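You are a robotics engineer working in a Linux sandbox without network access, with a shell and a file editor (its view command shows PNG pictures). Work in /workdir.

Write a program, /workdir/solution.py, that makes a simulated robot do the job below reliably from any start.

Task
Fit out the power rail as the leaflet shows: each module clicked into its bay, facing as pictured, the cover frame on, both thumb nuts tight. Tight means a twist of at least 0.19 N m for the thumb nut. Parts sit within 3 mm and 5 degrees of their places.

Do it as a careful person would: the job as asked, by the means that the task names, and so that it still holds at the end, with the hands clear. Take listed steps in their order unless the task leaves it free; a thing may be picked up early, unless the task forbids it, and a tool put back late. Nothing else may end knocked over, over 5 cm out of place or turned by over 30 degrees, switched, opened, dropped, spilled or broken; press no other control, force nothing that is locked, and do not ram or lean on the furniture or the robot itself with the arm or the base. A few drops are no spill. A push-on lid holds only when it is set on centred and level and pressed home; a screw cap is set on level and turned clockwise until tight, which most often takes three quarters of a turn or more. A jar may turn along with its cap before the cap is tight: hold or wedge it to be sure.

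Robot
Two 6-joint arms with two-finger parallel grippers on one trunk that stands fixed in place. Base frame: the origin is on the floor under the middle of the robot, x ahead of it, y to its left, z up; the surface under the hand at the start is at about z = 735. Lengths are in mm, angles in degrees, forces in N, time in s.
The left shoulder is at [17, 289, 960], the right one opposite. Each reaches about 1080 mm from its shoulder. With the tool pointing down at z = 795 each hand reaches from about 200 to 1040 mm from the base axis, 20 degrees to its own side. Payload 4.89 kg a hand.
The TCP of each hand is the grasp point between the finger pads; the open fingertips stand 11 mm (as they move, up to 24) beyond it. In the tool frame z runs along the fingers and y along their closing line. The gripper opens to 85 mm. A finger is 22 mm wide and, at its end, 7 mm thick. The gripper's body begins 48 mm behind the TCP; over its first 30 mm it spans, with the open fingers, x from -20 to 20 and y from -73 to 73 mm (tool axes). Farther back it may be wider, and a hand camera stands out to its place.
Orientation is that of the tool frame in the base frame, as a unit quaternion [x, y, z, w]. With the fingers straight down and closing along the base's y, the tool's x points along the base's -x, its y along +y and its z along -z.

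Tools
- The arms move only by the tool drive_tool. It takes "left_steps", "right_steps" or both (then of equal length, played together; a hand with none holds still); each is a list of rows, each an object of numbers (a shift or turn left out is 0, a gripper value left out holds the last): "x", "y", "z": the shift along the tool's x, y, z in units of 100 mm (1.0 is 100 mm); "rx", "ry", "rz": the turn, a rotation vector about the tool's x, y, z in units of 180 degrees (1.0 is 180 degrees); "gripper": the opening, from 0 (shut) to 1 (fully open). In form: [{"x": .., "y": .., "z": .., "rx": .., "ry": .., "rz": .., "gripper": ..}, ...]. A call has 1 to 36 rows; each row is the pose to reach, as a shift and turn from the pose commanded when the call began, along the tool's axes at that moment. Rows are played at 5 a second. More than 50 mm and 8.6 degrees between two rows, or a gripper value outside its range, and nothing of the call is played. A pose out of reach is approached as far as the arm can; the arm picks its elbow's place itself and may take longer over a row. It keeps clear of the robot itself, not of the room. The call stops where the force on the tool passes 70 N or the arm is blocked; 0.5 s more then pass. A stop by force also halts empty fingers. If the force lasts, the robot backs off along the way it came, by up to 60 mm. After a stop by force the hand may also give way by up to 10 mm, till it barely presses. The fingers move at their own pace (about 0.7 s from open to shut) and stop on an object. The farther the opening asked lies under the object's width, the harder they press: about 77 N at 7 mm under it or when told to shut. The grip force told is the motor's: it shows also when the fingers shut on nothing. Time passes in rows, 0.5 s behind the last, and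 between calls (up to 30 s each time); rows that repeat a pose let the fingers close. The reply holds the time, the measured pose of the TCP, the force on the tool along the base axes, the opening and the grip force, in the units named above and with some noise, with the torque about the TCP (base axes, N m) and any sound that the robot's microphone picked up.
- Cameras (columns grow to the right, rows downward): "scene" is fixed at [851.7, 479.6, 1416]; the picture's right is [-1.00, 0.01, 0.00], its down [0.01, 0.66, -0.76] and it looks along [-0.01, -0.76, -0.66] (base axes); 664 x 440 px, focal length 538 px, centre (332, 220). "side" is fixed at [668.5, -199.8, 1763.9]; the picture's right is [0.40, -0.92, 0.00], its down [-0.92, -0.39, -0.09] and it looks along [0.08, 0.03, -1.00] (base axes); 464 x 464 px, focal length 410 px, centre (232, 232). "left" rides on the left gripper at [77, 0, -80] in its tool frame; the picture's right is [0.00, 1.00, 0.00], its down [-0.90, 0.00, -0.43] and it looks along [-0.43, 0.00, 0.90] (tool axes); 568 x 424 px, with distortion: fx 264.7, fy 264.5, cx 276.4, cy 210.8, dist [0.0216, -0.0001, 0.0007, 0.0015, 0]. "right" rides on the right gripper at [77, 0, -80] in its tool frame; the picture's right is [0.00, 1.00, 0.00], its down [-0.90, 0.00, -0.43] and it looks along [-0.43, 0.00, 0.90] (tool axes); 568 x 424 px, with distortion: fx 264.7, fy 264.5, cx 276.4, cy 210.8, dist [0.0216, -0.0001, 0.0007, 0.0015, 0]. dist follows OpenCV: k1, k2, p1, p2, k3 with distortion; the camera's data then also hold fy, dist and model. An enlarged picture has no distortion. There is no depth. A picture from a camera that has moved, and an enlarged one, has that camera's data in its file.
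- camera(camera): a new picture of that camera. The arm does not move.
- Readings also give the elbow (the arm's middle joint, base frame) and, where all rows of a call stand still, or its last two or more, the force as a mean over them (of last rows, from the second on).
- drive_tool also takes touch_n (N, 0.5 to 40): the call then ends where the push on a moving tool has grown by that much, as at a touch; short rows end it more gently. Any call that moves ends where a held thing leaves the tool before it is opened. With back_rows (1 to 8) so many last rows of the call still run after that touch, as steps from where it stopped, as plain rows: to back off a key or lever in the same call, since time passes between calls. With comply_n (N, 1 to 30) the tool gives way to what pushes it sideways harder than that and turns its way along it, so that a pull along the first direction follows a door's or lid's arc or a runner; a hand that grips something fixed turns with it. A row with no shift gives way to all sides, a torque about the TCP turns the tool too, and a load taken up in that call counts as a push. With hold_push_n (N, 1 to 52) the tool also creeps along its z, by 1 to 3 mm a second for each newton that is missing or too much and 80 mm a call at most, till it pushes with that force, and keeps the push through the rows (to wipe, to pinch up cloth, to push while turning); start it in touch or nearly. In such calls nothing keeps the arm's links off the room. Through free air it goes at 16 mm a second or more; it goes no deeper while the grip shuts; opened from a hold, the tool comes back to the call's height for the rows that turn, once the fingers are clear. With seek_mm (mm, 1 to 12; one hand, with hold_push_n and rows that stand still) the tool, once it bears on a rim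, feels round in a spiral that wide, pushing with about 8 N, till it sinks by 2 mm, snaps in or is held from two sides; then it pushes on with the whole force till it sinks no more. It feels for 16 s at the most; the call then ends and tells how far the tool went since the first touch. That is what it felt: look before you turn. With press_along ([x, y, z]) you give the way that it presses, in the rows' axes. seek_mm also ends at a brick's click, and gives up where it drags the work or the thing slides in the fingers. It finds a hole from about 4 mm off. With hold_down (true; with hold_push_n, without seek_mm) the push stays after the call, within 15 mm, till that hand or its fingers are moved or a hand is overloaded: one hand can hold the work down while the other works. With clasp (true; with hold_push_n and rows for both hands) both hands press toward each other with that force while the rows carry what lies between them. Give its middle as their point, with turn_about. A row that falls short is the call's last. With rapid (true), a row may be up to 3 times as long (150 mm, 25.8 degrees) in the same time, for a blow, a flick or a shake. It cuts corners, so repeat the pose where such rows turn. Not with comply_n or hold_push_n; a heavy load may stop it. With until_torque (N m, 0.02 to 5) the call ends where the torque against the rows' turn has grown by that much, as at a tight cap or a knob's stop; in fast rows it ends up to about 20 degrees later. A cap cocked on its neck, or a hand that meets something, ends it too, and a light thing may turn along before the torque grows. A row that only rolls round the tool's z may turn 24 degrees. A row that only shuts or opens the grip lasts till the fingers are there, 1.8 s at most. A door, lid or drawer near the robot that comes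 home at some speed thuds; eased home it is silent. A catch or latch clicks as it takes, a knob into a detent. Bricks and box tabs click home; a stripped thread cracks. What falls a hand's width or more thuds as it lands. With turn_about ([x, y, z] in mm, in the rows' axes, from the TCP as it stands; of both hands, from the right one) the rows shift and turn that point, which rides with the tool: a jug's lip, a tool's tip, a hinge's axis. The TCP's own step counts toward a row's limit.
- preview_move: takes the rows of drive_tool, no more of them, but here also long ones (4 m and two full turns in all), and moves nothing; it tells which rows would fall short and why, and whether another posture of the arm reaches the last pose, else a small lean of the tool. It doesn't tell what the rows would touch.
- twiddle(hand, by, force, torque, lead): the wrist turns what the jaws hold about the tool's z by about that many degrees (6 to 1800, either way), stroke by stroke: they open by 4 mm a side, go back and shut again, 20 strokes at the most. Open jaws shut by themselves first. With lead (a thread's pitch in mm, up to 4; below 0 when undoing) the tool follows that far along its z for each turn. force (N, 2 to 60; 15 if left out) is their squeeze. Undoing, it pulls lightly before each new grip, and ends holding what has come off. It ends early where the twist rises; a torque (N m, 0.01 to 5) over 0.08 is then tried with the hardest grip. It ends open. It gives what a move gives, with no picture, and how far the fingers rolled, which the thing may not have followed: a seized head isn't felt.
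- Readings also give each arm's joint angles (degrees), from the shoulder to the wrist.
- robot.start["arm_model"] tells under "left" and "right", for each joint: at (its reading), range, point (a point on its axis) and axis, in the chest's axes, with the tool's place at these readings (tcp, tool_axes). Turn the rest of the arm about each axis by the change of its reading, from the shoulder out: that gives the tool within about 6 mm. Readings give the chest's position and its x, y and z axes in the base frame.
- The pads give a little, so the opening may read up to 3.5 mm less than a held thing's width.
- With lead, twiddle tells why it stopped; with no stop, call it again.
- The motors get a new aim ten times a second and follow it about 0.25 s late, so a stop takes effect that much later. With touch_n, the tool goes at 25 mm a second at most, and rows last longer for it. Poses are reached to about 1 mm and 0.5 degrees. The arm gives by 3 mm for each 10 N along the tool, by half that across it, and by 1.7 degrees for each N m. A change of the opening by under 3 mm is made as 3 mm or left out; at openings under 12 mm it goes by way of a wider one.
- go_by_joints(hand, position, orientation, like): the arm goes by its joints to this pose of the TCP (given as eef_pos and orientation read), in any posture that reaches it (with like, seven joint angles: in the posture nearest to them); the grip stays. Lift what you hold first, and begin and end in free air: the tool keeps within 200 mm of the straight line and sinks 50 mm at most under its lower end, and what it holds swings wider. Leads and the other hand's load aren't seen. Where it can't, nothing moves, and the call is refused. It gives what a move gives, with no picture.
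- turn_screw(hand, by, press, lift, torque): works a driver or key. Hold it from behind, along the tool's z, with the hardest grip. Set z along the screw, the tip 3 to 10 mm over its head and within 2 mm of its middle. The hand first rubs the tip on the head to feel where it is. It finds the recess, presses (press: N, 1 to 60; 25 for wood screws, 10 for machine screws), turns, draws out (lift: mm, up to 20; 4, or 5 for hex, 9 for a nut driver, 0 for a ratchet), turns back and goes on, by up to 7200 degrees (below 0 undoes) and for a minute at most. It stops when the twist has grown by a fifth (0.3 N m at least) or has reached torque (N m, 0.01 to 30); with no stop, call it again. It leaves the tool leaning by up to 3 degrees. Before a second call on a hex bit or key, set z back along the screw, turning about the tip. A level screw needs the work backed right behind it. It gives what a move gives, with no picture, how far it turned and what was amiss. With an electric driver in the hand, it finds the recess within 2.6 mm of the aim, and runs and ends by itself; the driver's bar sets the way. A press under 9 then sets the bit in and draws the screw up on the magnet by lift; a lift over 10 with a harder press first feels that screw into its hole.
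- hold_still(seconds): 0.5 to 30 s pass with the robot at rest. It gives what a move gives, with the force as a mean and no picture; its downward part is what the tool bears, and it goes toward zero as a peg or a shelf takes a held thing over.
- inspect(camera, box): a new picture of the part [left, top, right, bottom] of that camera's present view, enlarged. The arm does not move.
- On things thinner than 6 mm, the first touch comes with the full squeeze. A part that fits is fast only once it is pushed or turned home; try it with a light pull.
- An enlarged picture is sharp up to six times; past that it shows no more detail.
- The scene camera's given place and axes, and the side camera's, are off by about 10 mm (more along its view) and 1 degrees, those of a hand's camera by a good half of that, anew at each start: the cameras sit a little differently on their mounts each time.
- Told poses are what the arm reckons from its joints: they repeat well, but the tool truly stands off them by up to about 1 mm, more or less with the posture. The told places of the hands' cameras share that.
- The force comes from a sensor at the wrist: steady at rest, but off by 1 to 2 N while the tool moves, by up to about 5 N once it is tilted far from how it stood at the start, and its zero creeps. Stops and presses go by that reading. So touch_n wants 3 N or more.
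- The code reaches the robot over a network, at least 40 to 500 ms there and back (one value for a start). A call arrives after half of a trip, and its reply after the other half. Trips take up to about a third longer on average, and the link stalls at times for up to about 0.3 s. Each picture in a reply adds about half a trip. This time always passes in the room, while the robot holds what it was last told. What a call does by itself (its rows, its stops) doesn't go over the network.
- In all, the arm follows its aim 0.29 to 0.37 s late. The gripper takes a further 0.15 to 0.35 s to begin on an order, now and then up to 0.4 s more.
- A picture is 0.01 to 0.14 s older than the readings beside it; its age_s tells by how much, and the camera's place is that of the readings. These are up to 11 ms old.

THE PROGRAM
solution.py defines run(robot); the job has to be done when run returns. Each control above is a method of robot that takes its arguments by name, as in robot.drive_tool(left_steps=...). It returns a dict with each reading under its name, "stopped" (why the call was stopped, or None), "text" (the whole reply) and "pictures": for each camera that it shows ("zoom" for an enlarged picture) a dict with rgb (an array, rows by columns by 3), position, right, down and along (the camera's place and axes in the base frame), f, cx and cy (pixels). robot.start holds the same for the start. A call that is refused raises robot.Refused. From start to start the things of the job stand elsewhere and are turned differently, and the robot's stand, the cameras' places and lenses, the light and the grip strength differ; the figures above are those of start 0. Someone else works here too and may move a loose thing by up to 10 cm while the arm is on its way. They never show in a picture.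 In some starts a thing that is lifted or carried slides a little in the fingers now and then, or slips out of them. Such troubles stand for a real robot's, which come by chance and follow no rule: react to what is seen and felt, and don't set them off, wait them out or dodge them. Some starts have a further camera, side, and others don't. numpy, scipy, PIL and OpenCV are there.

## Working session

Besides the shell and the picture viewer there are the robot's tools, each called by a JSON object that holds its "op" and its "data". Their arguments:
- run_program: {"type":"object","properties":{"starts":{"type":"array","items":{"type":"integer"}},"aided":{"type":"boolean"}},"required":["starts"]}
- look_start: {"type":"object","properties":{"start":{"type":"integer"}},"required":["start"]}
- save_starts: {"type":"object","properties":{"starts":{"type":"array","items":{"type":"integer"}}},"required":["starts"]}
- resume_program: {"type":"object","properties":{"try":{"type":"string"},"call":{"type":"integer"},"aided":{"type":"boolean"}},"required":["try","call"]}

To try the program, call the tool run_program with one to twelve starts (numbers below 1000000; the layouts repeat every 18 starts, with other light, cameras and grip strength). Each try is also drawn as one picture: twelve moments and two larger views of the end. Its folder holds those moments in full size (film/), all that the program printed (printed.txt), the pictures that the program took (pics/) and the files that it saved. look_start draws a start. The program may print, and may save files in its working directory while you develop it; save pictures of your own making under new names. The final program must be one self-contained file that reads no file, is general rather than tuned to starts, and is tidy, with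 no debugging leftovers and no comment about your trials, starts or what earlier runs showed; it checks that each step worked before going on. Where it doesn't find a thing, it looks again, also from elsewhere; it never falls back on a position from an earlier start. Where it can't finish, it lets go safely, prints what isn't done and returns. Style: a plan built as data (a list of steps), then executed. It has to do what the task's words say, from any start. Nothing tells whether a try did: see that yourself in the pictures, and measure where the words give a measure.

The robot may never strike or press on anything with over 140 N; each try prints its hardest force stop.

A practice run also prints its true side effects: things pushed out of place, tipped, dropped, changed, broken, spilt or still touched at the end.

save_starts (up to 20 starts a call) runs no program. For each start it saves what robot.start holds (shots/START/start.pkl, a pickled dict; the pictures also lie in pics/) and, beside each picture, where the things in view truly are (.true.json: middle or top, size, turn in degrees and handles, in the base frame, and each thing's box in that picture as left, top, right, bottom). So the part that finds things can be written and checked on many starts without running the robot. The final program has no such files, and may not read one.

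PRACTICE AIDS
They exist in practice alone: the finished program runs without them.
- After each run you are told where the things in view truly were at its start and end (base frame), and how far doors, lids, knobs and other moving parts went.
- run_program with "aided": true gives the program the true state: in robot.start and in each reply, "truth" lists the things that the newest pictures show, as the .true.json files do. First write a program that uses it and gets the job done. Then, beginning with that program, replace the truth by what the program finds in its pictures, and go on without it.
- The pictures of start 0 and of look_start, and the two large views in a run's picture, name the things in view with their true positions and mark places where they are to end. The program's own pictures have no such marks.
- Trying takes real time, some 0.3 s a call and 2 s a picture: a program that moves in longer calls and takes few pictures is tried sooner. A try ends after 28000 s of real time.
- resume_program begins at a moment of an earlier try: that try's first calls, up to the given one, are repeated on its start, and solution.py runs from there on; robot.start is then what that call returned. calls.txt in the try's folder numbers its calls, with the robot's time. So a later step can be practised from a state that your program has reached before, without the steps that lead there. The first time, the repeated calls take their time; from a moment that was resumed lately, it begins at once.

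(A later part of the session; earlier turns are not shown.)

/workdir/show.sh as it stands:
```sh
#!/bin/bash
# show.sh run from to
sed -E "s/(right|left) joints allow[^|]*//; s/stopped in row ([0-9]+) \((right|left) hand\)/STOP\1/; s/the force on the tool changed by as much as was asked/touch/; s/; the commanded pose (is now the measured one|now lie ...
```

View /workdir/v/a.png

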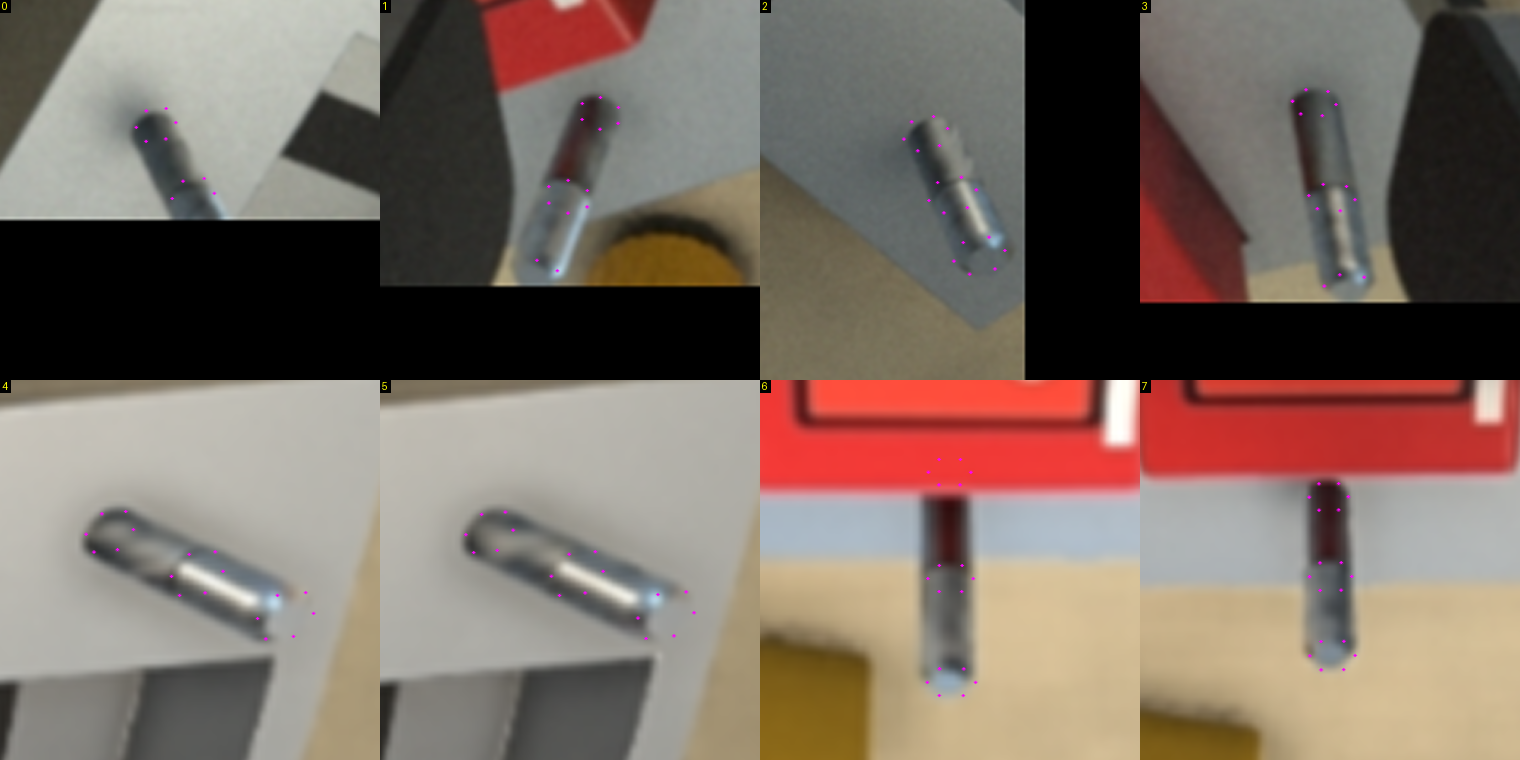

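```bash
cd /workdir && for s in 0 15 16; do echo == $s; ./show.sh 013_start$s 0 3000 200 | grep -E "tighten T|tighten F|sighting|seek_mm|torque grew|RETRY" | cut -c1-150; done; tail -1 runs/013_start*/dev.txt
```

```text
== 0
[30 67s] sighting None sh 0.32 red at [ 923.4 -284.8 774. ] err [256.4 -46.8 20. ] yaw 90.0/-70.0 tilt 0.0/0
[109 256s] sighting [ 0. 0.2 -0.6] sh 0.97 red at [857.4 -61.8 773.4] err [-0.6 0.2 -0.6] yaw -77.9/-78.0 tilt 0.0/0
[140 324s] sighting [-0.1 0.2 -0.1] sh 0.92 white at [ 867.9 -108.6 773.9] err [-0.1 0.4 -0.1] yaw -77.7/-78.0 tilt 0.0/0
[189 428s] sighting [-0.1 0.3 0.1] sh 0.92 white at [ 878.6 -155.6 774.1] err [-0.4 0.4 0.1] yaw -77.7/-78.0 tilt 0.0/0
[238 530s] sighting [-0.1 0.3 0. ] sh 0.96 blue at [ 889.2 -202.5 774. ] err [0.2 0.5 0. ] yaw -77.8/-78.0 tilt 0.0/0
[291 655s] sighting [-0. 0.1 0. ] sh 0.93 yellow at [ 899.5 -249.4 774. ] err [-0.5 0.6 0. ] yaw -77.8/-78.0 tilt 0.0/0
[320 719s] sighting [0. 0.1 0. ] sh 0.95 green at [ 910. -296.2 774. ] err [0. 0.8 0. ] yaw -77.7/-78.0 tilt 0.0/0
[367 826s] r {'hold_push_n': 12, 'seek_mm': 2.5} -> [870.2, -105.5, 797.5] F [0.1, -0.2, 1.2] M [0.02, 0.03, -0.02] w 58.0 STOP12: it sank and bears a
[372 836s] sighting [0.2 0.3 0.3] sh 0.86 frame at [ 885.9 -179.2 782.3] err [-0.1 -0.2 0.3] yaw -77.8/102.0 tilt 0.1/0
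[401 896s] sighting [-0.1 0.2 5.7] sh 0.96 nut at [852. -22.4 802.7] err [-0. 0.6 -0.3] yaw -78.0/-160.0 tilt 0.0/0
[403 899s] sighting [-0.1 -0.1 5.2] sh 0.96 nut at [851.7 -22.4 802.2] err [-0.3 0.6 -0.8] yaw -78.0/-160.0 tilt 0.0/0
[459 1051s] r {'until_torque': 0.1} -> [851.8, -22.8, 820.3] F [-0.3, -0.3, -0.1] M [0.03, -0.04, -0.06] w 24.7 STOP26: the torque grew by the amount 
[470 1070s] tighten True M [ 0.02 -0.19 0.39]
[473 1073s] sighting [-0.1 -0.2 -0.4] sh 0.81 nut at [851.6 -22.5 796.6] err [-0.4 0.5 -0.4] yaw -78.0/-172.0 tilt 0.0/0
[520 1178s] sighting [-0.2 -0.4 5.4] sh 0.98 nut at [ 918.9 -335. 802.4] err [-0.1 1. -0.6] yaw -77.5/63.0 tilt 0.0/0
[522 1180s] sighting [-0.1 -0.5 4.9] sh 0.83 nut at [ 918.8 -335.1 801.9] err [-0.2 0.9 -1.1] yaw -77.5/63.0 tilt 0.0/0
[585 1349s] r {'until_torque': 0.1} -> [918.8, -334.9, 820.5] F [-0.7, 0.5, -0.5] M [-0.01, -0.16, -0.08] w 25.5 STOP8: the torque grew by the amount 
[597 1367s] tighten True M [ 0.16 -0.2 0.3 ]
[600 1371s] sighting [-0. -0.6 -0.2] sh 0.85 nut at [ 918.7 -335.2 796.8] err [ 0.7 -0.2 -0.2] yaw -77.5/54.0 tilt 0.0/0
== 15
[30 54s] sighting None sh 0.36 red at [924.4 380.6 774. ] err [ 55.4 120.6 12. ] yaw 134.7/-71.0 tilt 0.0/0
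[46 89s] sighting None sh 0.34 red at [924.4 380.7 774. ] err [ 55.4 120.7 12. ] yaw 134.9/-71.0 tilt 0.0/0
[100 219s] sighting [ 0.5 0.5 -0.2] sh 0.91 red at [764. 559.1 773.8] err [-0. 0.1 -0.2] yaw -51.1/-51.0 tilt 0.0/0
[129 271s] sighting [0.1 0.3 0.8] sh 0.91 white at [794. 522.1 774.8] err [-0. 0.1 0.8] yaw -51.0/-51.0 tilt 0.0/0
[182 383s] sighting [-0.1 0.5 0.8] sh 0.95 white at [825.3 485.5 774.8] err [0.3 0.5 0.8] yaw -51.0/-51.0 tilt 0.0/0
[211 438s] sighting [-0.3 0.5 0. ] sh 0.94 blue at [854.9 448.9 774. ] err [-1.1 0.9 0. ] yaw -51.2/-51.0 tilt 0.0/0
[242 500s] sighting [0.5 0.3 0.5] sh 0.93 yellow at [886.5 411.5 774.5] err [0.5 0.5 0.5] yaw -50.9/-51.0 tilt 0.0/0
[271 552s] sighting [-0.3 0.1 0.2] sh 0.94 green at [916.3 375. 774.2] err [-0.7 -0. 0.2] yaw -50.9/-51.0 tilt 0.0/0
[297 612s] l {'hold_push_n': 12, 'seek_mm': 2.5} -> [793.2, 526.9, 797.8] F [0.1, -0.4, 0.6] M [0.12, -0.02, -0.02] w 58.0 STOP12: it sank and bears a
[302 621s] sighting [-0.5 0.3 -0.1] sh 0.71 frame at [841.3 468.3 781.9] err [ 0.3 0.3 -0.1] yaw -50.9/-51.0 tilt 0.1/0
[329 670s] sighting [-0.1 0.1 5.2] sh 0.91 nut at [740.5 590.8 802.2] err [ 0.5 -0.2 -0.8] yaw -51.1/-156.0 tilt 0.0/0
[332 678s] sighting [-0.2 -0.4 7.6] sh 0.96 nut at [740.1 590.5 804.6] err [ 0.1 -0.5 1.6] yaw -51.1/-156.0 tilt 0.0/0
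[386 818s] l {'until_torque': 0.1} -> [740, 590.9, 820.6] F [0.1, -0.4, 0.4] M [0.06, 0.05, -0.12] w 24.7 STOP26: the torque grew by the amount asked 
[396 834s] tighten True M [ 0.15 -0.01 0.36]
[399 838s] sighting [-0.1 -0.2 1.4] sh 0.94 nut at [740.3 590.5 798.4] err [ 0.3 -0.5 1.4] yaw -51.1/-164.0 tilt 0.0/0
[428 899s] sighting [ 0.1 -0.7 5.8] sh 0.94 nut at [941.6 343.7 802.8] err [-0.4 0.7 -0.2] yaw -50.8/20.0 tilt 0.0/0
[430 901s] sighting [ 0.1 -0.3 5.1] sh 0.96 nut at [941.8 343.9 802.1] err [-0.2 0.9 -0.9] yaw -50.8/20.0 tilt 0.0/0
[493 1059s] l {'until_torque': 0.1} -> [942.3, 343.3, 820.4] F [-0.3, -0.6, 0.1] M [0.09, -0.01, -0.13] w 24.7 STOP3: the torque grew by the amount as
[503 1072s] tighten True M [-0.06 0.15 0.3 ]
[506 1075s] sighting [ 0.1 -0.6 -0.5] sh 0.92 nut at [941.6 343.8 796.5] err [-0.4 0.8 -0.5] yaw -50.8/12.0 tilt 0.0/0
== 16
[30 72s] sighting None sh 0.40 red at [ 923. -284.7 774. ] err [ 122. -180.7 12. ] yaw 90.0/69.0 tilt 0.0/0
[89 225s] sighting [ 0.4 0.3 -0.2] sh 0.94 red at [ 887.5 -105.9 773.8] err [-0.5 -0.9 -0.2] yaw -89.7/-90.0 tilt 0.0/0
[138 339s] sighting [-0.4 1. 0.7] sh 0.90 white at [ 888.6 -152.7 774.7] err [-0.4 0.3 0.7] yaw -89.5/-90.0 tilt 0.0/0
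[167 405s] sighting [-0. 0.3 0.7] sh 0.84 white at [ 888.9 -200.9 774.7] err [-0.1 0.1 0.7] yaw -89.6/-90.0 tilt 0.0/0
[217 517s] sighting [-0.7 0.6 0.4] sh 0.94 blue at [ 889.6 -248. 774.4] err [-0.4 1. 0.4] yaw -89.7/-90.0 tilt 0.0/0
[246 580s] sighting [-0.3 0.8 0.5] sh 0.96 yellow at [ 890.4 -296.4 774.5] err [0.4 0.6 0.5] yaw -89.6/-90.0 tilt 0.0/0
[297 698s] sighting [-0.1 0.5 0.3] sh 0.94 green at [ 891.4 -344.2 774.3] err [0.4 0.8 0.3] yaw -89.4/-90.0 tilt 0.0/0
[344 810s] r {'hold_push_n': 12, 'seek_mm': 2.5} -> [891.8, -299.4, 797.0] F [-1.8, -0.4, 1.4] M [0.22, -0.21, 0.1] w 58.0 STOP12: it sank and bears a
[349 820s] sighting [-0.3 -0. 0.1] sh 0.75 frame at [ 891.4 -223.9 782.1] err [0.4 0.1 0.1] yaw -89.6/-90.0 tilt 0.1/0
[376 877s] sighting [-0.3 -0.2 5.4] sh 0.92 nut at [890.2 -64.5 802.4] err [ 0.2 0.5 -0.6] yaw -89.9/22.0 tilt 0.0/0
[378 881s] sighting [-0.2 -0.2 5.9] sh 0.94 nut at [890.2 -64.7 802.9] err [ 0.2 0.3 -0.1] yaw -89.9/22.0 tilt 0.0/0
[434 1041s] r {'until_torque': 0.1} -> [890.6, -64.2, 818.9] F [-0.6, 0.3, 0.5] M [0.06, -0.15, -0.16] w 24.9 STOP26: the torque grew by the amount as
[443 1059s] tighten True M [-0.21 -0.06 0.37]
[446 1063s] sighting [-0.2 -0. -0.2] sh 0.79 nut at [890.3 -64.6 796.8] err [ 0.3 0.4 -0.2] yaw -89.9/13.0 tilt 0.0/0
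[478 1131s] sighting None sh 0.20 nut at [ 892.4 -384.6 797. ] err [225.4 -78.6 54. ] yaw -89.6/163.0 tilt 0.0/0
[503 1195s] r {'hold_push_n': 9, 'seek_mm': 2.5} -> [891.6, -385.9, 823.3] F [-0.7, -0.4, 1.7] M [-0.03, -0.21, 0.04] w 24.9 STOP12: it sank and bears
[507 1202s] sighting [-0. -0.8 5. ] sh 0.94 nut at [ 891.6 -384. 802. ] err [ 0.6 1. -1. ] yaw -89.3/138.0 tilt 0.0/0
[509 1205s] sighting [ 0.4 -0.9 5.7] sh 0.91 nut at [ 891.5 -384.5 802.7] err [ 0.5 0.5 -0.3] yaw -89.3/138.0 tilt 0.0/0
[568 1378s] r {'until_torque': 0.1} -> [890.8, -384.1, 820.9] F [-1.1, 0.7, 0.5] M [-0.09, -0.22, 0.02] w 24.9 STOP3: the torque grew by the amount as
[577 1393s] tighten True M [-0.07 -0.15 0.31]
[580 1397s] sighting [ 0.4 -0.9 0.2] sh 0.83 nut at [ 891.5 -384.4 797.2] err [0.5 0.6 0.2] yaw -89.3/132.0 tilt 0.0/0tail: option used in invalid context -- 1
```

```bash
cd /workdir && ./show.sh 013_start16 0 3000 200 | awk '/first thumb/,0' | grep -v "until_torque" | cut -c1-170 | head -70
```

```text
[349 820s] ===== tighten the first thumb nut
[353 830s] examine nut at [787. 46.2 751.1] err [0. 0.2 0.1] yaw 43.0/-22.0 tilt 0.0/0
[355 836s] track nut at [786.8 46.2 751.1] err [-0.2 0.2 0.1] yaw 43.0/-22.0 tilt 0.0/0 sh 0.78
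[357 843s] r {'touch_n': 10} -> [785.2, 44.3, 771.5] F [-1.5, -0.3, 0.3] M [0.04, -0.22, 0.0] w 37.2 
[361 850s] take nut right lean 8 cost 0 w 25.5/25 j [ 23. 60. 56. 124. 88. -20.]
[363 853s] check_hold nut at [786.6 46.7 822.2] err [-0.4 -0.3 0.2] yaw 43.0/-22.0 tilt 0.2/0 sh 0.88 w 25.5
[365 856s] check_hold nut at [890. -64.7 822.4] err [0. 0.3 0.4] yaw 90.1/22.0 tilt 0.2/0 sh 0.90 w 25.2
[365 856s] track rail at [ 890.6 -224.8 772. ] err [-0.4 0.2 0. ] yaw -89.9/-90.0 tilt 0.0/0 sh 0.74
[367 860s] r {'touch_n': 6} -> [890.7, -66.8, 834.1] F [-1.2, -0.3, -0.7] M [0.05, -0.18, -0.02] w 25.2 
[371 867s] r {'touch_n': 4} -> [890.5, -67.3, 827.6] F [-1.5, 0.2, -0.4] M [-0.03, -0.23, -0.02] w 25.2 STOP5: touch | stopped in row 5 (right hand): the force on the too
[372 870s] r {'hold_push_n': 9, } -> [890.1, -67.5, 823.3] F [-1.7, 0.1, 8.6] M [0.02, 0.09, 0.01] w 25.2 
[373 873s] r {'hold_push_n': 4, } -> [890.1, -67.5, 823.3] F [-0.3, 0.2, 3.7] M [0.07, 0.08, 0.02] w 25.2 
[375 877s] release ok
[376 877s] sighting [-0.3 -0.2 5.4] sh 0.92 nut at [890.2 -64.5 802.4] err [ 0.2 0.5 -0.6] yaw -89.9/22.0 tilt 0.0/0
[378 881s] sighting [-0.2 -0.2 5.9] sh 0.94 nut at [890.2 -64.7 802.9] err [ 0.2 0.3 -0.1] yaw -89.9/22.0 tilt 0.0/0
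[380 886s] r {'touch_n': 8} -> [890, -64.4, 820.3] F [-1.1, -0.2, 0.2] M [0.04, -0.16, 0.01] w 37.2 
[443 1059s] tighten True M [-0.21 -0.06 0.37]
[446 1063s] sighting [-0.2 -0. -0.2] sh 0.79 nut at [890.3 -64.6 796.8] err [ 0.3 0.4 -0.2] yaw -89.9/13.0 tilt 0.0/0
[446 1063s] ===== tighten the second thumb nut
[451 1076s] examine nut at [ 734.6 -309.4 747.6] err [ 0.6 -0.4 0.6] yaw -1.0/87.0 tilt 90.0/90
[453 1082s] track nut at [ 734.5 -309.4 747.6] err [ 0.5 -0.4 0.6] yaw -7.5/87.0 tilt 90.0/90 sh 0.93
[455 1089s] r {'touch_n': 10} -> [717.3, -309.4, 763.0] F [-1, 0.3, -0.8] M [-0.04, -0.17, 0.01] w 37.2 
[459 1096s] take nut right lean 30 cost 1 w 24.9/25 j [ -2. 42. 114. 186. 90. 1.]
[460 1098s] r {} -> [717.1, -308.5, 843.2] F [-1.4, 0.4, -0.7] M [-0.06, -0.22, -0.02] w 0.0 STOP6: the held thing left the tool | stopped in row 6 (right hand): the held
[461 1100s] r {'seconds': 1} -> [717.2, -308.5, 843.3] F [-1.3, 0.5, -0.9] M [-0.07, -0.22, -0.03] w 0.0 
[478 1131s] sighting None sh 0.20 nut at [ 892.4 -384.6 797. ] err [225.4 -78.6 54. ] yaw -89.6/163.0 tilt 0.0/0
[478 1131s] survey 
 rail at [ 891.3 -224.6 772. ] err [0.3 0.4 0. ] yaw -89.6/-90.0 tilt 0.0/0
 nut at [ 666.5 -307.4 743.5] err [-0.5 -1.4 0.5] yaw 78.7/163.0 tilt 46.5/0
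[482 1145s] examine nut at [ 666.9 -305.5 743. ] err [-0.1 0.5 -0. ] yaw -34.5/163.0 tilt 0.0/0
[484 1150s] track nut at [ 667.6 -305.5 743. ] err [ 0.6 0.5 -0. ] yaw -34.6/163.0 tilt 0.0/0 sh 0.73
[486 1157s] r {'touch_n': 10} -> [667.4, -305.4, 763.3] F [-0.5, -0.3, 0.2] M [0.03, -0.08, 0.03] w 37.5 
[490 1164s] take nut right lean 0 cost 0 w 24.9/25 j [ -2. 36. 104. 140. 90. -117.]
[492 1167s] check_hold nut at [ 667.3 -306.4 823.1] err [ 0.3 -0.4 0.1] yaw -34.8/163.0 tilt 0.3/0 sh 0.70 w 24.9
[494 1172s] check_hold nut at [ 892.9 -383.7 822.9] err [-0.1 -0.7 -0.1] yaw -59.4/138.0 tilt 0.4/1 sh 0.90 w 24.9
[494 1172s] track rail at [ 890.3 -224. 772. ] err [-0.7 1. 0. ] yaw -89.3/-90.0 tilt 0.0/0 sh 0.80
[496 1176s] r {'touch_n': 6} -> [892.1, -384.3, 834.5] F [-0.7, -0.1, 0.5] M [0.01, -0.09, 0.03] w 24.9 
[500 1183s] r {'touch_n': 4} -> [893.1, -383.8, 829.3] F [-1.3, 0, 0.6] M [-0.02, -0.17, 0.04] w 24.9 STOP5: touch | stopped in row 5 (right hand): the force on the tool 
[501 1186s] r {'hold_push_n': 9, } -> [893.3, -383.8, 829.2] F [-3.2, 0.2, 9.7] M [-0.03, -0.05, 0.03] w 24.9 
[502 1189s] r {'hold_push_n': 4, } -> [893.1, -383.9, 829.2] F [-1.7, 0.2, 4.3] M [-0.03, -0.14, 0.03] w 24.9 
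[503 1195s] r {'hold_push_n': 9, 'seek_mm': 2.5} -> [891.6, -385.9, 823.3] F [-0.7, -0.4, 1.7] M [-0.03, -0.21, 0.04] w 24.9 STOP12: it sank and bears again, or is held f
[504 1198s] r {'hold_push_n': 4, } -> [891.6, -386, 823.3] F [-0.9, -0.3, 3.3] M [0.01, -0.14, 0.06] w 24.9 
[506 1202s] release ok
[507 1202s] sighting [-0. -0.8 5. ] sh 0.94 nut at [ 891.6 -384. 802. ] err [ 0.6 1. -1. ] yaw -89.3/138.0 tilt 0.0/0
[509 1205s] sighting [ 0.4 -0.9 5.7] sh 0.91 nut at [ 891.5 -384.5 802.7] err [ 0.5 0.5 -0.3] yaw -89.3/138.0 tilt 0.0/0
[511 1210s] r {'touch_n': 8} -> [890.7, -384, 820.3] F [-0.7, 0, 0.6] M [0, -0.1, 0.04] w 36.7 
[577 1393s] tighten True M [-0.07 -0.15 0.31]
[580 1397s] sighting [ 0.4 -0.9 0.2] sh 0.83 nut at [ 891.5 -384.4 797.2] err [0.5 0.6 0.2] yaw -89.3/132.0 tilt 0.0/0
[580 1397s] ===== put the rail back
[583 1406s] track rail at [ 890.9 -224.7 772. ] err [-0.1 0.3 0. ] yaw -89.8/-90.0 tilt 0.0/0 sh 0.79
[585 1412s] r {'touch_n': 10} -> [891, -225.1, 774.6] F [-0.4, 0.5, 0.5] M [-0.06, -0.06, 0.04] w 70.8 
[589 1420s] take rail right lean 0 cost 0 w 58.5/58 j [ 4. 62. 49. 111. 90. 94.]
[593 1431s] r {'touch_n': 20} -> [922.2, -164.5, 785.4] F [-1.2, 0.7, -23.3] M [-0.1, -0.16, 0.02] w 58.5 
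[594 1434s] r {'touch_n': 14} -> [923.3, -164.8, 774.4] F [-3.1, -0.1, -17.9] M [0.07, -0.15, 0.08] w 58.5 STOP11: touch | stopped in row 11 (right hand): the force on th
[596 1440s] release ok
[598 1444s] track rail at [ 924.1 -164. 772. ] err [1.1 1. 0. ] yaw -89.8/-90.0 tilt 0.0/0 sh 0.85
[598 1444s] ===== take the hands away
[599 1449s] cpu 52.276071868
```

```bash
cd /workdir && ls && wc -l src/*.py && cat build.sh && cat src/a_geom.py src/b_shapes.py
```

```text
allk19.sh
base.py
build.sh
core.py
dev.py
dev_log.py
dev_probe.py
dev_run.py
devv.py
errs9.pkl
fit1.py
fit2.py
k1.py
k10.py
k11.py
k12.py
k13.py
k14.py
k15.py
k16.py
k17.py
k18.py
k19.py
k2.py
k20.py
k21.py
k22.py
k23.py
k24.py
k25.py
k26.py
k27.py
k28.py
k29.py
k3.py
k30.py
k31.py
k32.py
k33.py
k34.py
k4.py
k5.py
k6.py
k7.py
k8.py
k9.py
m0.npy
m1.npy
mont.py
pics
runs
shots
show.sh
solution.py
src
src_010
start0
t1.py
t2.py
t3.py
t4.py
t5.py
t6.py
truth.py
v
  134 src/a_geom.py
  165 src/b_shapes.py
  194 src/c_vision.py
  200 src/d_arm.py
  135 src/e_cell.py
  325 src/f_find.py
  130 src/g_plan.py
  340 src/h_job.py
 1623 total
#!/bin/bash
# build.sh [tail files...] : core.py = all of src, solution.py = core + tails
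cd /workdir; cat src/[a-z]_*.py > core.py; cat core.py "$@" > solution.py
"""Fit out the power rail: six modules, the cover frame and two thumb nuts.

The hand cameras find every part by matching its edges to a model.  Grasps and paths are chosen with a model of
the arms and the desk, and each step is checked by sight and by feel before the next one begins.
Lengths are in mm, angles in degrees, poses are 4 x 4 matrices in the base frame.
"""
import contextlib
import functools
import itertools
import math
from collections import Counter, namedtuple
from operator import itemgetter

import cv2
import numpy as np
from numpy.linalg import inv, norm
from scipy.optimize import least_squares
from scipy.spatial.transform import Rotation

TABLE = 735.0
BOARD = TABLE + 8
UP = np.array([0.0, 0.0, 1.0])
first, second = itemgetter(0), itemgetter(1)


class Retry(Exception):
    """An attempt has failed, but the step may be tried again."""


# ---------------------------------------------------------------- geometry

def pose(x=0.0, y=0.0, z=0.0, rx=0.0, ry=0.0, rz=0.0):
    """A pose from a shift and a rotation vector."""
    matrix = np.eye(4)
    matrix[:3, :3] = cv2.Rodrigues(np.radians([rx, ry, rz], dtype=float))[0]
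    matrix[:3, 3] = x, y, z
    return matrix


def from_axes(x, z, origin):
    matrix = np.eye(4)
    matrix[:3] = np.column_stack([x, np.cross(z, x), z, origin])
    return matrix


def shifted(place, by):
    """The pose moved along the base axes."""
    return pose(*by) @ place


def turn_of(place):
    """The rotation vector of a pose."""
    return np.degrees(Rotation.from_matrix(place[:3, :3]).as_rotvec())


def yaw_of(place):
    return np.degrees(np.arctan2(place[1, 0], place[0, 0]))


def tilt_of(place):
    return np.degrees(np.arccos(np.clip(place[2, 2], -1, 1)))


def apart(a, b):
    """Distance and angle between two poses."""
    return norm(a[:3, 3] - b[:3, 3]), norm(turn_of(inv(a) @ b))


def between(a, b, share):
    """The pose that share of the way from one to another."""
    step = inv(a) @ b
    return a @ pose(*step[:3, 3] * share, *turn_of(step) * share)


def levelled(place):
    """The pose tipped about its origin till the steepest of its axes is plumb."""
    steepest = place[:3, abs(place[2, :3]).argmax()]
    axis = np.cross(steepest * np.sign(steepest[2]), UP)
    tipped = pose(0, 0, 0, *unit(axis) * np.degrees(np.arcsin(min(1, norm(axis))))) @ place
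    tipped[:3, 3] = place[:3, 3]
    return tipped


def carry(place, points):
    """Points given in a pose's axes, in the axes that the pose is given in."""
    return np.asarray(points, float) @ place[:3, :3].T + place[:3, 3]


def unit(vectors):
    return vectors / (norm(vectors, axis=-1, keepdims=True) + 1e-12)


def box(x, y, z):
    """A box as the map of the cube [-1, 1]^3 onto it; each argument is a range or half a centred one."""
    low, high = np.array([sorted(r) if np.ndim(r) else (-r, r) for r in (x, y, z)], float).T
    matrix = np.diag([*(high - low) / 2, 1.0])
    matrix[:3, 3] = (high + low) / 2
    return matrix


def grown(boxes, by):
    """The boxes with each face moved outward."""
    boxes = np.array(boxes).reshape(-1, 4, 4)
    boxes[:, :3, :3] *= 1 + by / norm(boxes[:, :3, :3], axis=1, keepdims=True)
    return boxes


def lowest(boxes):
    return (boxes[:, 2, 3] - abs(boxes[:, 2, :3]).sum(1)).min()


def clearance(ours, theirs, enough=25.0):
    """The least gap between two sets of boxes, by their separating axes; no more than `enough`."""
    half = norm(theirs[:, :3, :3], axis=1)
    offset = ours[:, None, :3, 3] - theirs[None, :, :3, 3]
    local = np.einsum("nmi,mij->nmj", offset, theirs[:, :3, :3] / half[:, None])
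    rough = norm(np.maximum(abs(local) - half, 0), axis=2) - norm(ours[:, :3, :3], axis=(1, 2))[:, None]
    i, j = np.nonzero(rough < enough)
    if not len(i):
        return enough
    a, b = ours[i, :3, :3].swapaxes(1, 2), theirs[j, :3, :3].swapaxes(1, 2)
    axes = unit(np.concatenate([a, b, np.cross(a[:, :, None], b[:, None]).reshape(-1, 9, 3) + 1e-6], axis=1))
    reach = abs(axes @ np.concatenate([a, b], axis=1).swapaxes(1, 2)).sum(2)
    return min(enough, (abs(axes @ offset[i, j, :, None])[..., 0] - reach).max(1).min())


def hidden(points, eye, boxes):
    """Which of the points lie behind one of the boxes, seen from the eye."""
    into = inv(boxes)
    start = into[:, :3, :3] @ eye + into[:, :3, 3]
    ray = np.einsum("mij,nj->nmi", into[:, :3, :3], points - eye) + 1e-12
    near, far = (-1 - start) / ray, (1 - start) / ray
    enter, leave = np.minimum(near, far).max(2), np.maximum(near, far).min(2)
    return ((enter < leave) & (leave > 0) & (enter < 1)).any(1)


# ---------------------------------------------------------------- models of the things

def edge(a, b, faces=(UP, UP), contour=False, radius=0.0, shade=0, spacing=5.0):
    """Points along an edge: each has its place, the edge's way, the two faces' normals and the edge's kind.

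    A contour edge lies between faces of one colour, so it shows only where one of them is turned away.  A rounded
    one is given by its axis and its radius.  Shade tells whether it is lighter (1) or darker (-1) to its left."""
    a, b = np.array(a, float), np.array(b, float)
    count = max(1, round(norm(b - a) / spacing))
    rest = [unit(b - a), *faces, (contour, radius, shade)]
    return np.array([[a + (b - a) * (i + 1) / (count + 1), *rest] for i in range(count)], float)


def rim(corners, z, face=UP, outward=1, **how):
    """The edges of a level polygon whose corners run anticlockwise."""
    corners = np.column_stack([corners, [z] * len(corners)])
    sides = zip(corners, np.roll(corners, -1, axis=0))
    return np.concatenate([edge(a, b, (face, outward * unit(np.cross(b - a, UP))), **how) for a, b in sides])


def prism(corners, low, high, outward=1, **how):
    """All edges of an upright prism, or with outward = -1 of such a hole."""
    corners = np.array(corners, float)
    ways = unit(np.roll(corners, -1, axis=0) - corners)
    normals = outward * np.column_stack([ways[:, 1], -ways[:, 0], 0 * ways[:, 0]])
    upright = dict(how, contour=how.get("contour") or len(corners) > 4)
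    posts = [edge([*c, low], [*c, high], (normals[i - 1], normals[i]), **upright) for i, c in enumerate(corners)]
    return np.concatenate([rim(corners, high, UP, outward, **how), rim(corners, low, -UP, outward, **how), *posts])


def oblong(length, width, x=0.0, y=0.0):
    return np.array([(-1, -1), (1, -1), (1, 1), (-1, 1)]) * (length / 2, width / 2) + (x, y)


def disc(radius, x=0.0, y=0.0, sides=32):
    turns = np.arange(sides) * 2 * np.pi / sides
    return radius * np.column_stack([np.cos(turns), np.sin(turns)]) + (x, y)


def placed(place, edges):
    moved = edges.copy()
    moved[:, :4] = edges[:, :4] @ place[:3, :3].T
    moved[:, 0] += place[:3, 3]
    return moved


def fingertip(opening):
    """How far the fingertips stand beyond the TCP."""
    return np.interp(opening, (26, 44, 60, 85), (24, 22, 19, 11))


def pinch(places, width, bites):
    """Grasps round the y axes of the places, from all sides.

    A bite tells how far the fingertips go past the place, how far they stand to one side, and what that costs."""
    return [Grasp(place @ pose(ry=turn) @ pose(x=aside, z=deep - fingertip(width)), width, cost)
            for place in places for turn in np.arange(0, 360, 7.5) for deep, aside, cost in bites]


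def either_way(*places):
    return [place @ pose(rz=turn) for place in places for turn in (0, 180)]


Grasp = namedtuple("Grasp", "pose width cost")


class Shape:
    """A thing's model about its middle: solid boxes, visible edges, the outline of its top face and that face's
    height, and the ways to grasp it."""

    def __init__(self, solids, edges, outline, top, grasps=()):
        self.solids = np.reshape(solids, (-1, 4, 4))
        self.edges, self.outline, self.top = np.concatenate(edges), np.concatenate(outline), top
        self.grasps = grasps


BAYS = 48.0 * (np.arange(6) - 2.5)
STUDS = (-160.0, 160.0)
PITCH = 1.0
RED_MARK = [(x, -29, z) for x in (-167, -162, -157) for z in (0, 4, 8)]
SHALLOW = ((3, 0, 0.5), (3, 5, 1), (3, -5, 1))
MODULE_BITES = ((8, 0, 0), (-3, 0, 0.2), (-7, 0, 1.5))
MODULE_GRASPS = (pinch(either_way(pose(), pose(rz=90)), 44, MODULE_BITES)
                 + pinch(either_way(pose(rx=90), pose(rx=-90)), 38, MODULE_BITES)
                 + pinch(either_way(pose(rz=45), pose(rz=135)), 61, ((8, 0, 3),)))


def module_shape(shade=0, *prints):
    body = prism(oblong(40.9, 40.9), -17.45, 17.45, contour=True, radius=1.5, spacing=3)
    marks = [rim(corners, 19, outward=0, shade=shade, spacing=3) for corners in prints]
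    return Shape([box(22, 22, 19)], [body, *marks], [rim(oblong(43.4, 43.4), 0, spacing=2)], 19, MODULE_GRASPS)


BLOCK = module_shape()
STRIPED = module_shape(1, oblong(26.6, 3.35, y=-17.8))
OUTLET = module_shape(-1, disc(3.25, y=-8.55, sides=12), *(oblong(2.3, 7.9, x, 5.85) for x in (-6.35, 6.35)))
NUT = Shape([pose(rz=turn) @ box(12.5, 5.2, (-3, 8)) for turn in range(0, 180, 45)] + [box(5.6, 5.6, (-8, -3))],
            [prism(disc(12.35), -3, 8, spacing=3, contour=True), prism(disc(8, sides=20), -8, -3, contour=True),
             rim(disc(3.2, sides=12), 8, outward=0), rim(disc(3.2, sides=12), -8, -UP, outward=0)],
            [rim(disc(12.35), 0)], 8,
            pinch([pose(z=2.5, rz=turn) for turn in range(0, 360, 30)], 25, ((6.5, 0, 0), *SHALLOW)))
FRAME = Shape([box(176, (s * 23.5, s * 29), 7) for s in (-1, 1)] + [box((s * 143.5, s * 176), 29, 7) for s in (-1, 1)],
              [prism(oblong(352, 58), -7, 7, contour=True), prism(oblong(287, 47), -7, 7, -1, contour=True)]
              + [rim(disc(3.75, x, sides=12), z, z / 7 * UP, outward=0) for x in STUDS for z in (-7, 7)],
              [rim(oblong(352, 58), 0), rim(oblong(287, 47), 0)], 7,
              pinch([turn @ pose(x=-75) for turn in either_way(pose())], 58, ((4.5, 0, 0),))
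              + pinch(either_way(*(pose(x, y, rz=90) for x in (-159.75, 159.75) for y in (-5, 0, 5))), 32.5,
                      ((3, 0, 1), (0.5, 0, 1.2), (-2, 0, 1.5), (-4.5, 0, 2.5))))
RAIL = Shape([box(180, 42, (-16, -8)), box(176, 29, (-8, -4))]
             + [box(176, (s * 22.6, s * 29), (-4, 16)) for s in (-1, 1)]
             + [box((s * 142.6, s * 176), 29, (-4, 16)) for s in (-1, 1)]
             + [box((x + 22.6, x + 25.4), 29, (-4, 16)) for x in BAYS[:-1]]
             + [box((x - 3, x + 3), 3, (16, 42)) for x in STUDS],
             [prism(oblong(360, 84), -16, -8, contour=True), rim(oblong(352, 58), 16)]
             + [rim(oblong(45.1, 45.1, x), 16) for x in BAYS] + [rim(oblong(30, 12, x), -3.5, shade=-1) for x in BAYS],
             [rim(oblong(352, 58), 0, spacing=12)] + [rim(oblong(45.1, 45.1, x), 0) for x in BAYS], 16,
             pinch(either_way(pose(z=4)), 58, ((8, 0, 0), *SHALLOW))
             + pinch(either_way(pose(z=8, rz=90)), 3, ((4, 0, 4),)))
MAT = Shape([box(170, 260, 4)], [prism(oblong(340, 520), -4, 4, contour=True, spacing=10)],
            [rim(oblong(340, 520), 0, spacing=10)], 4)
SHAPES = dict(white=OUTLET, red=STRIPED, blue=STRIPED, yellow=STRIPED, green=STRIPED,
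              nut=NUT, frame=FRAME, rail=RAIL, mat=MAT)

# A part's place on the rail, and in how many turns it fits there.  The heights count from that place: where the part
# first meets a rim, where it is surely past it, and where it counts as put in.  The force takes it past the rim.
Seat = namedtuple("Seat", "kind pose turns rim past home force")
SEATS = ([Seat(kind, pose(x, 0, 15), 1, 22, 16, 2.5, 20)
          for kind, x in zip(("red", "white", "white", "blue", "yellow", "green"), BAYS)]
         + [Seat("frame", pose(z=23), 2, 26, 12, 3, 12)]
         + [Seat("nut", pose(x, 0, 38), 12, 12, 9, 9, 9) for x in STUDS])


@functools.lru_cache(maxsize=None)
def assembly(count):
    """The shape of the rail with so many parts fitted to it."""
    parts = [(RAIL, np.eye(4)), *((SHAPES[seat.kind], seat.pose) for seat in SEATS[:count])]
    return Shape(np.concatenate([place @ shape.solids for shape, place in parts]),
                 [placed(place, shape.edges) for shape, place in parts], [RAIL.outline], RAIL.top)


def on_board(place):
    """The rail's pose set level on the board."""
    return pose(*place[:2, 3], BOARD + 16, rz=yaw_of(place))


# The desk's axes: x runs from its front edge to the leaflet, y from the side wall to the neighbouring kit.
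DESK_EDGES = [edge((*a, z), (*b, z), spacing=spacing) for a, b, z, spacing in (
    ((0, 40), (0, 1000), TABLE, 10), ((40, 0), (600, 0), TABLE, 10),
    ((0, 33), (31, 33), TABLE, 3), ((31, 0), (31, 33), TABLE, 3),
    ((157, 715), (490, 715), TABLE + 4, 10), ((157, 715), (157, 1100), TABLE + 4, 10))]
DESK = Shape([], DESK_EDGES, [*DESK_EDGES, placed(pose(327, 430), MAT.outline)], TABLE)
FURNITURE = np.array([
    box((0, 800), (0, 1700), (TABLE - 60, TABLE)),                       # desk top
    box((0, 800), (-200, 1), (0, 2000)),                                 # side wall
    box((-1200, 37), (-200, 39), (0, 2000)),                             # corner post and partition
    pose(x=495, z=TABLE, ry=36) @ box((0, 150), (190, 1400), (0, 335)),  # leaflets
    box((140, 600), (716, 1700), (TABLE, TABLE + 36)),                   # the kit, rising to the left
    box((140, 245), (730, 1700), (TABLE, TABLE + 51)),
    box((140, 600), (800, 1700), (TABLE, TABLE + 67)),
    box((380, 600), (910, 1700), (TABLE, TABLE + 195))])
WORK_AREA = ((0, 500), (0, 720))
CRUISE = TABLE + 78
CLUTTER = box(*WORK_AREA, (TABLE, CRUISE - 8))
```

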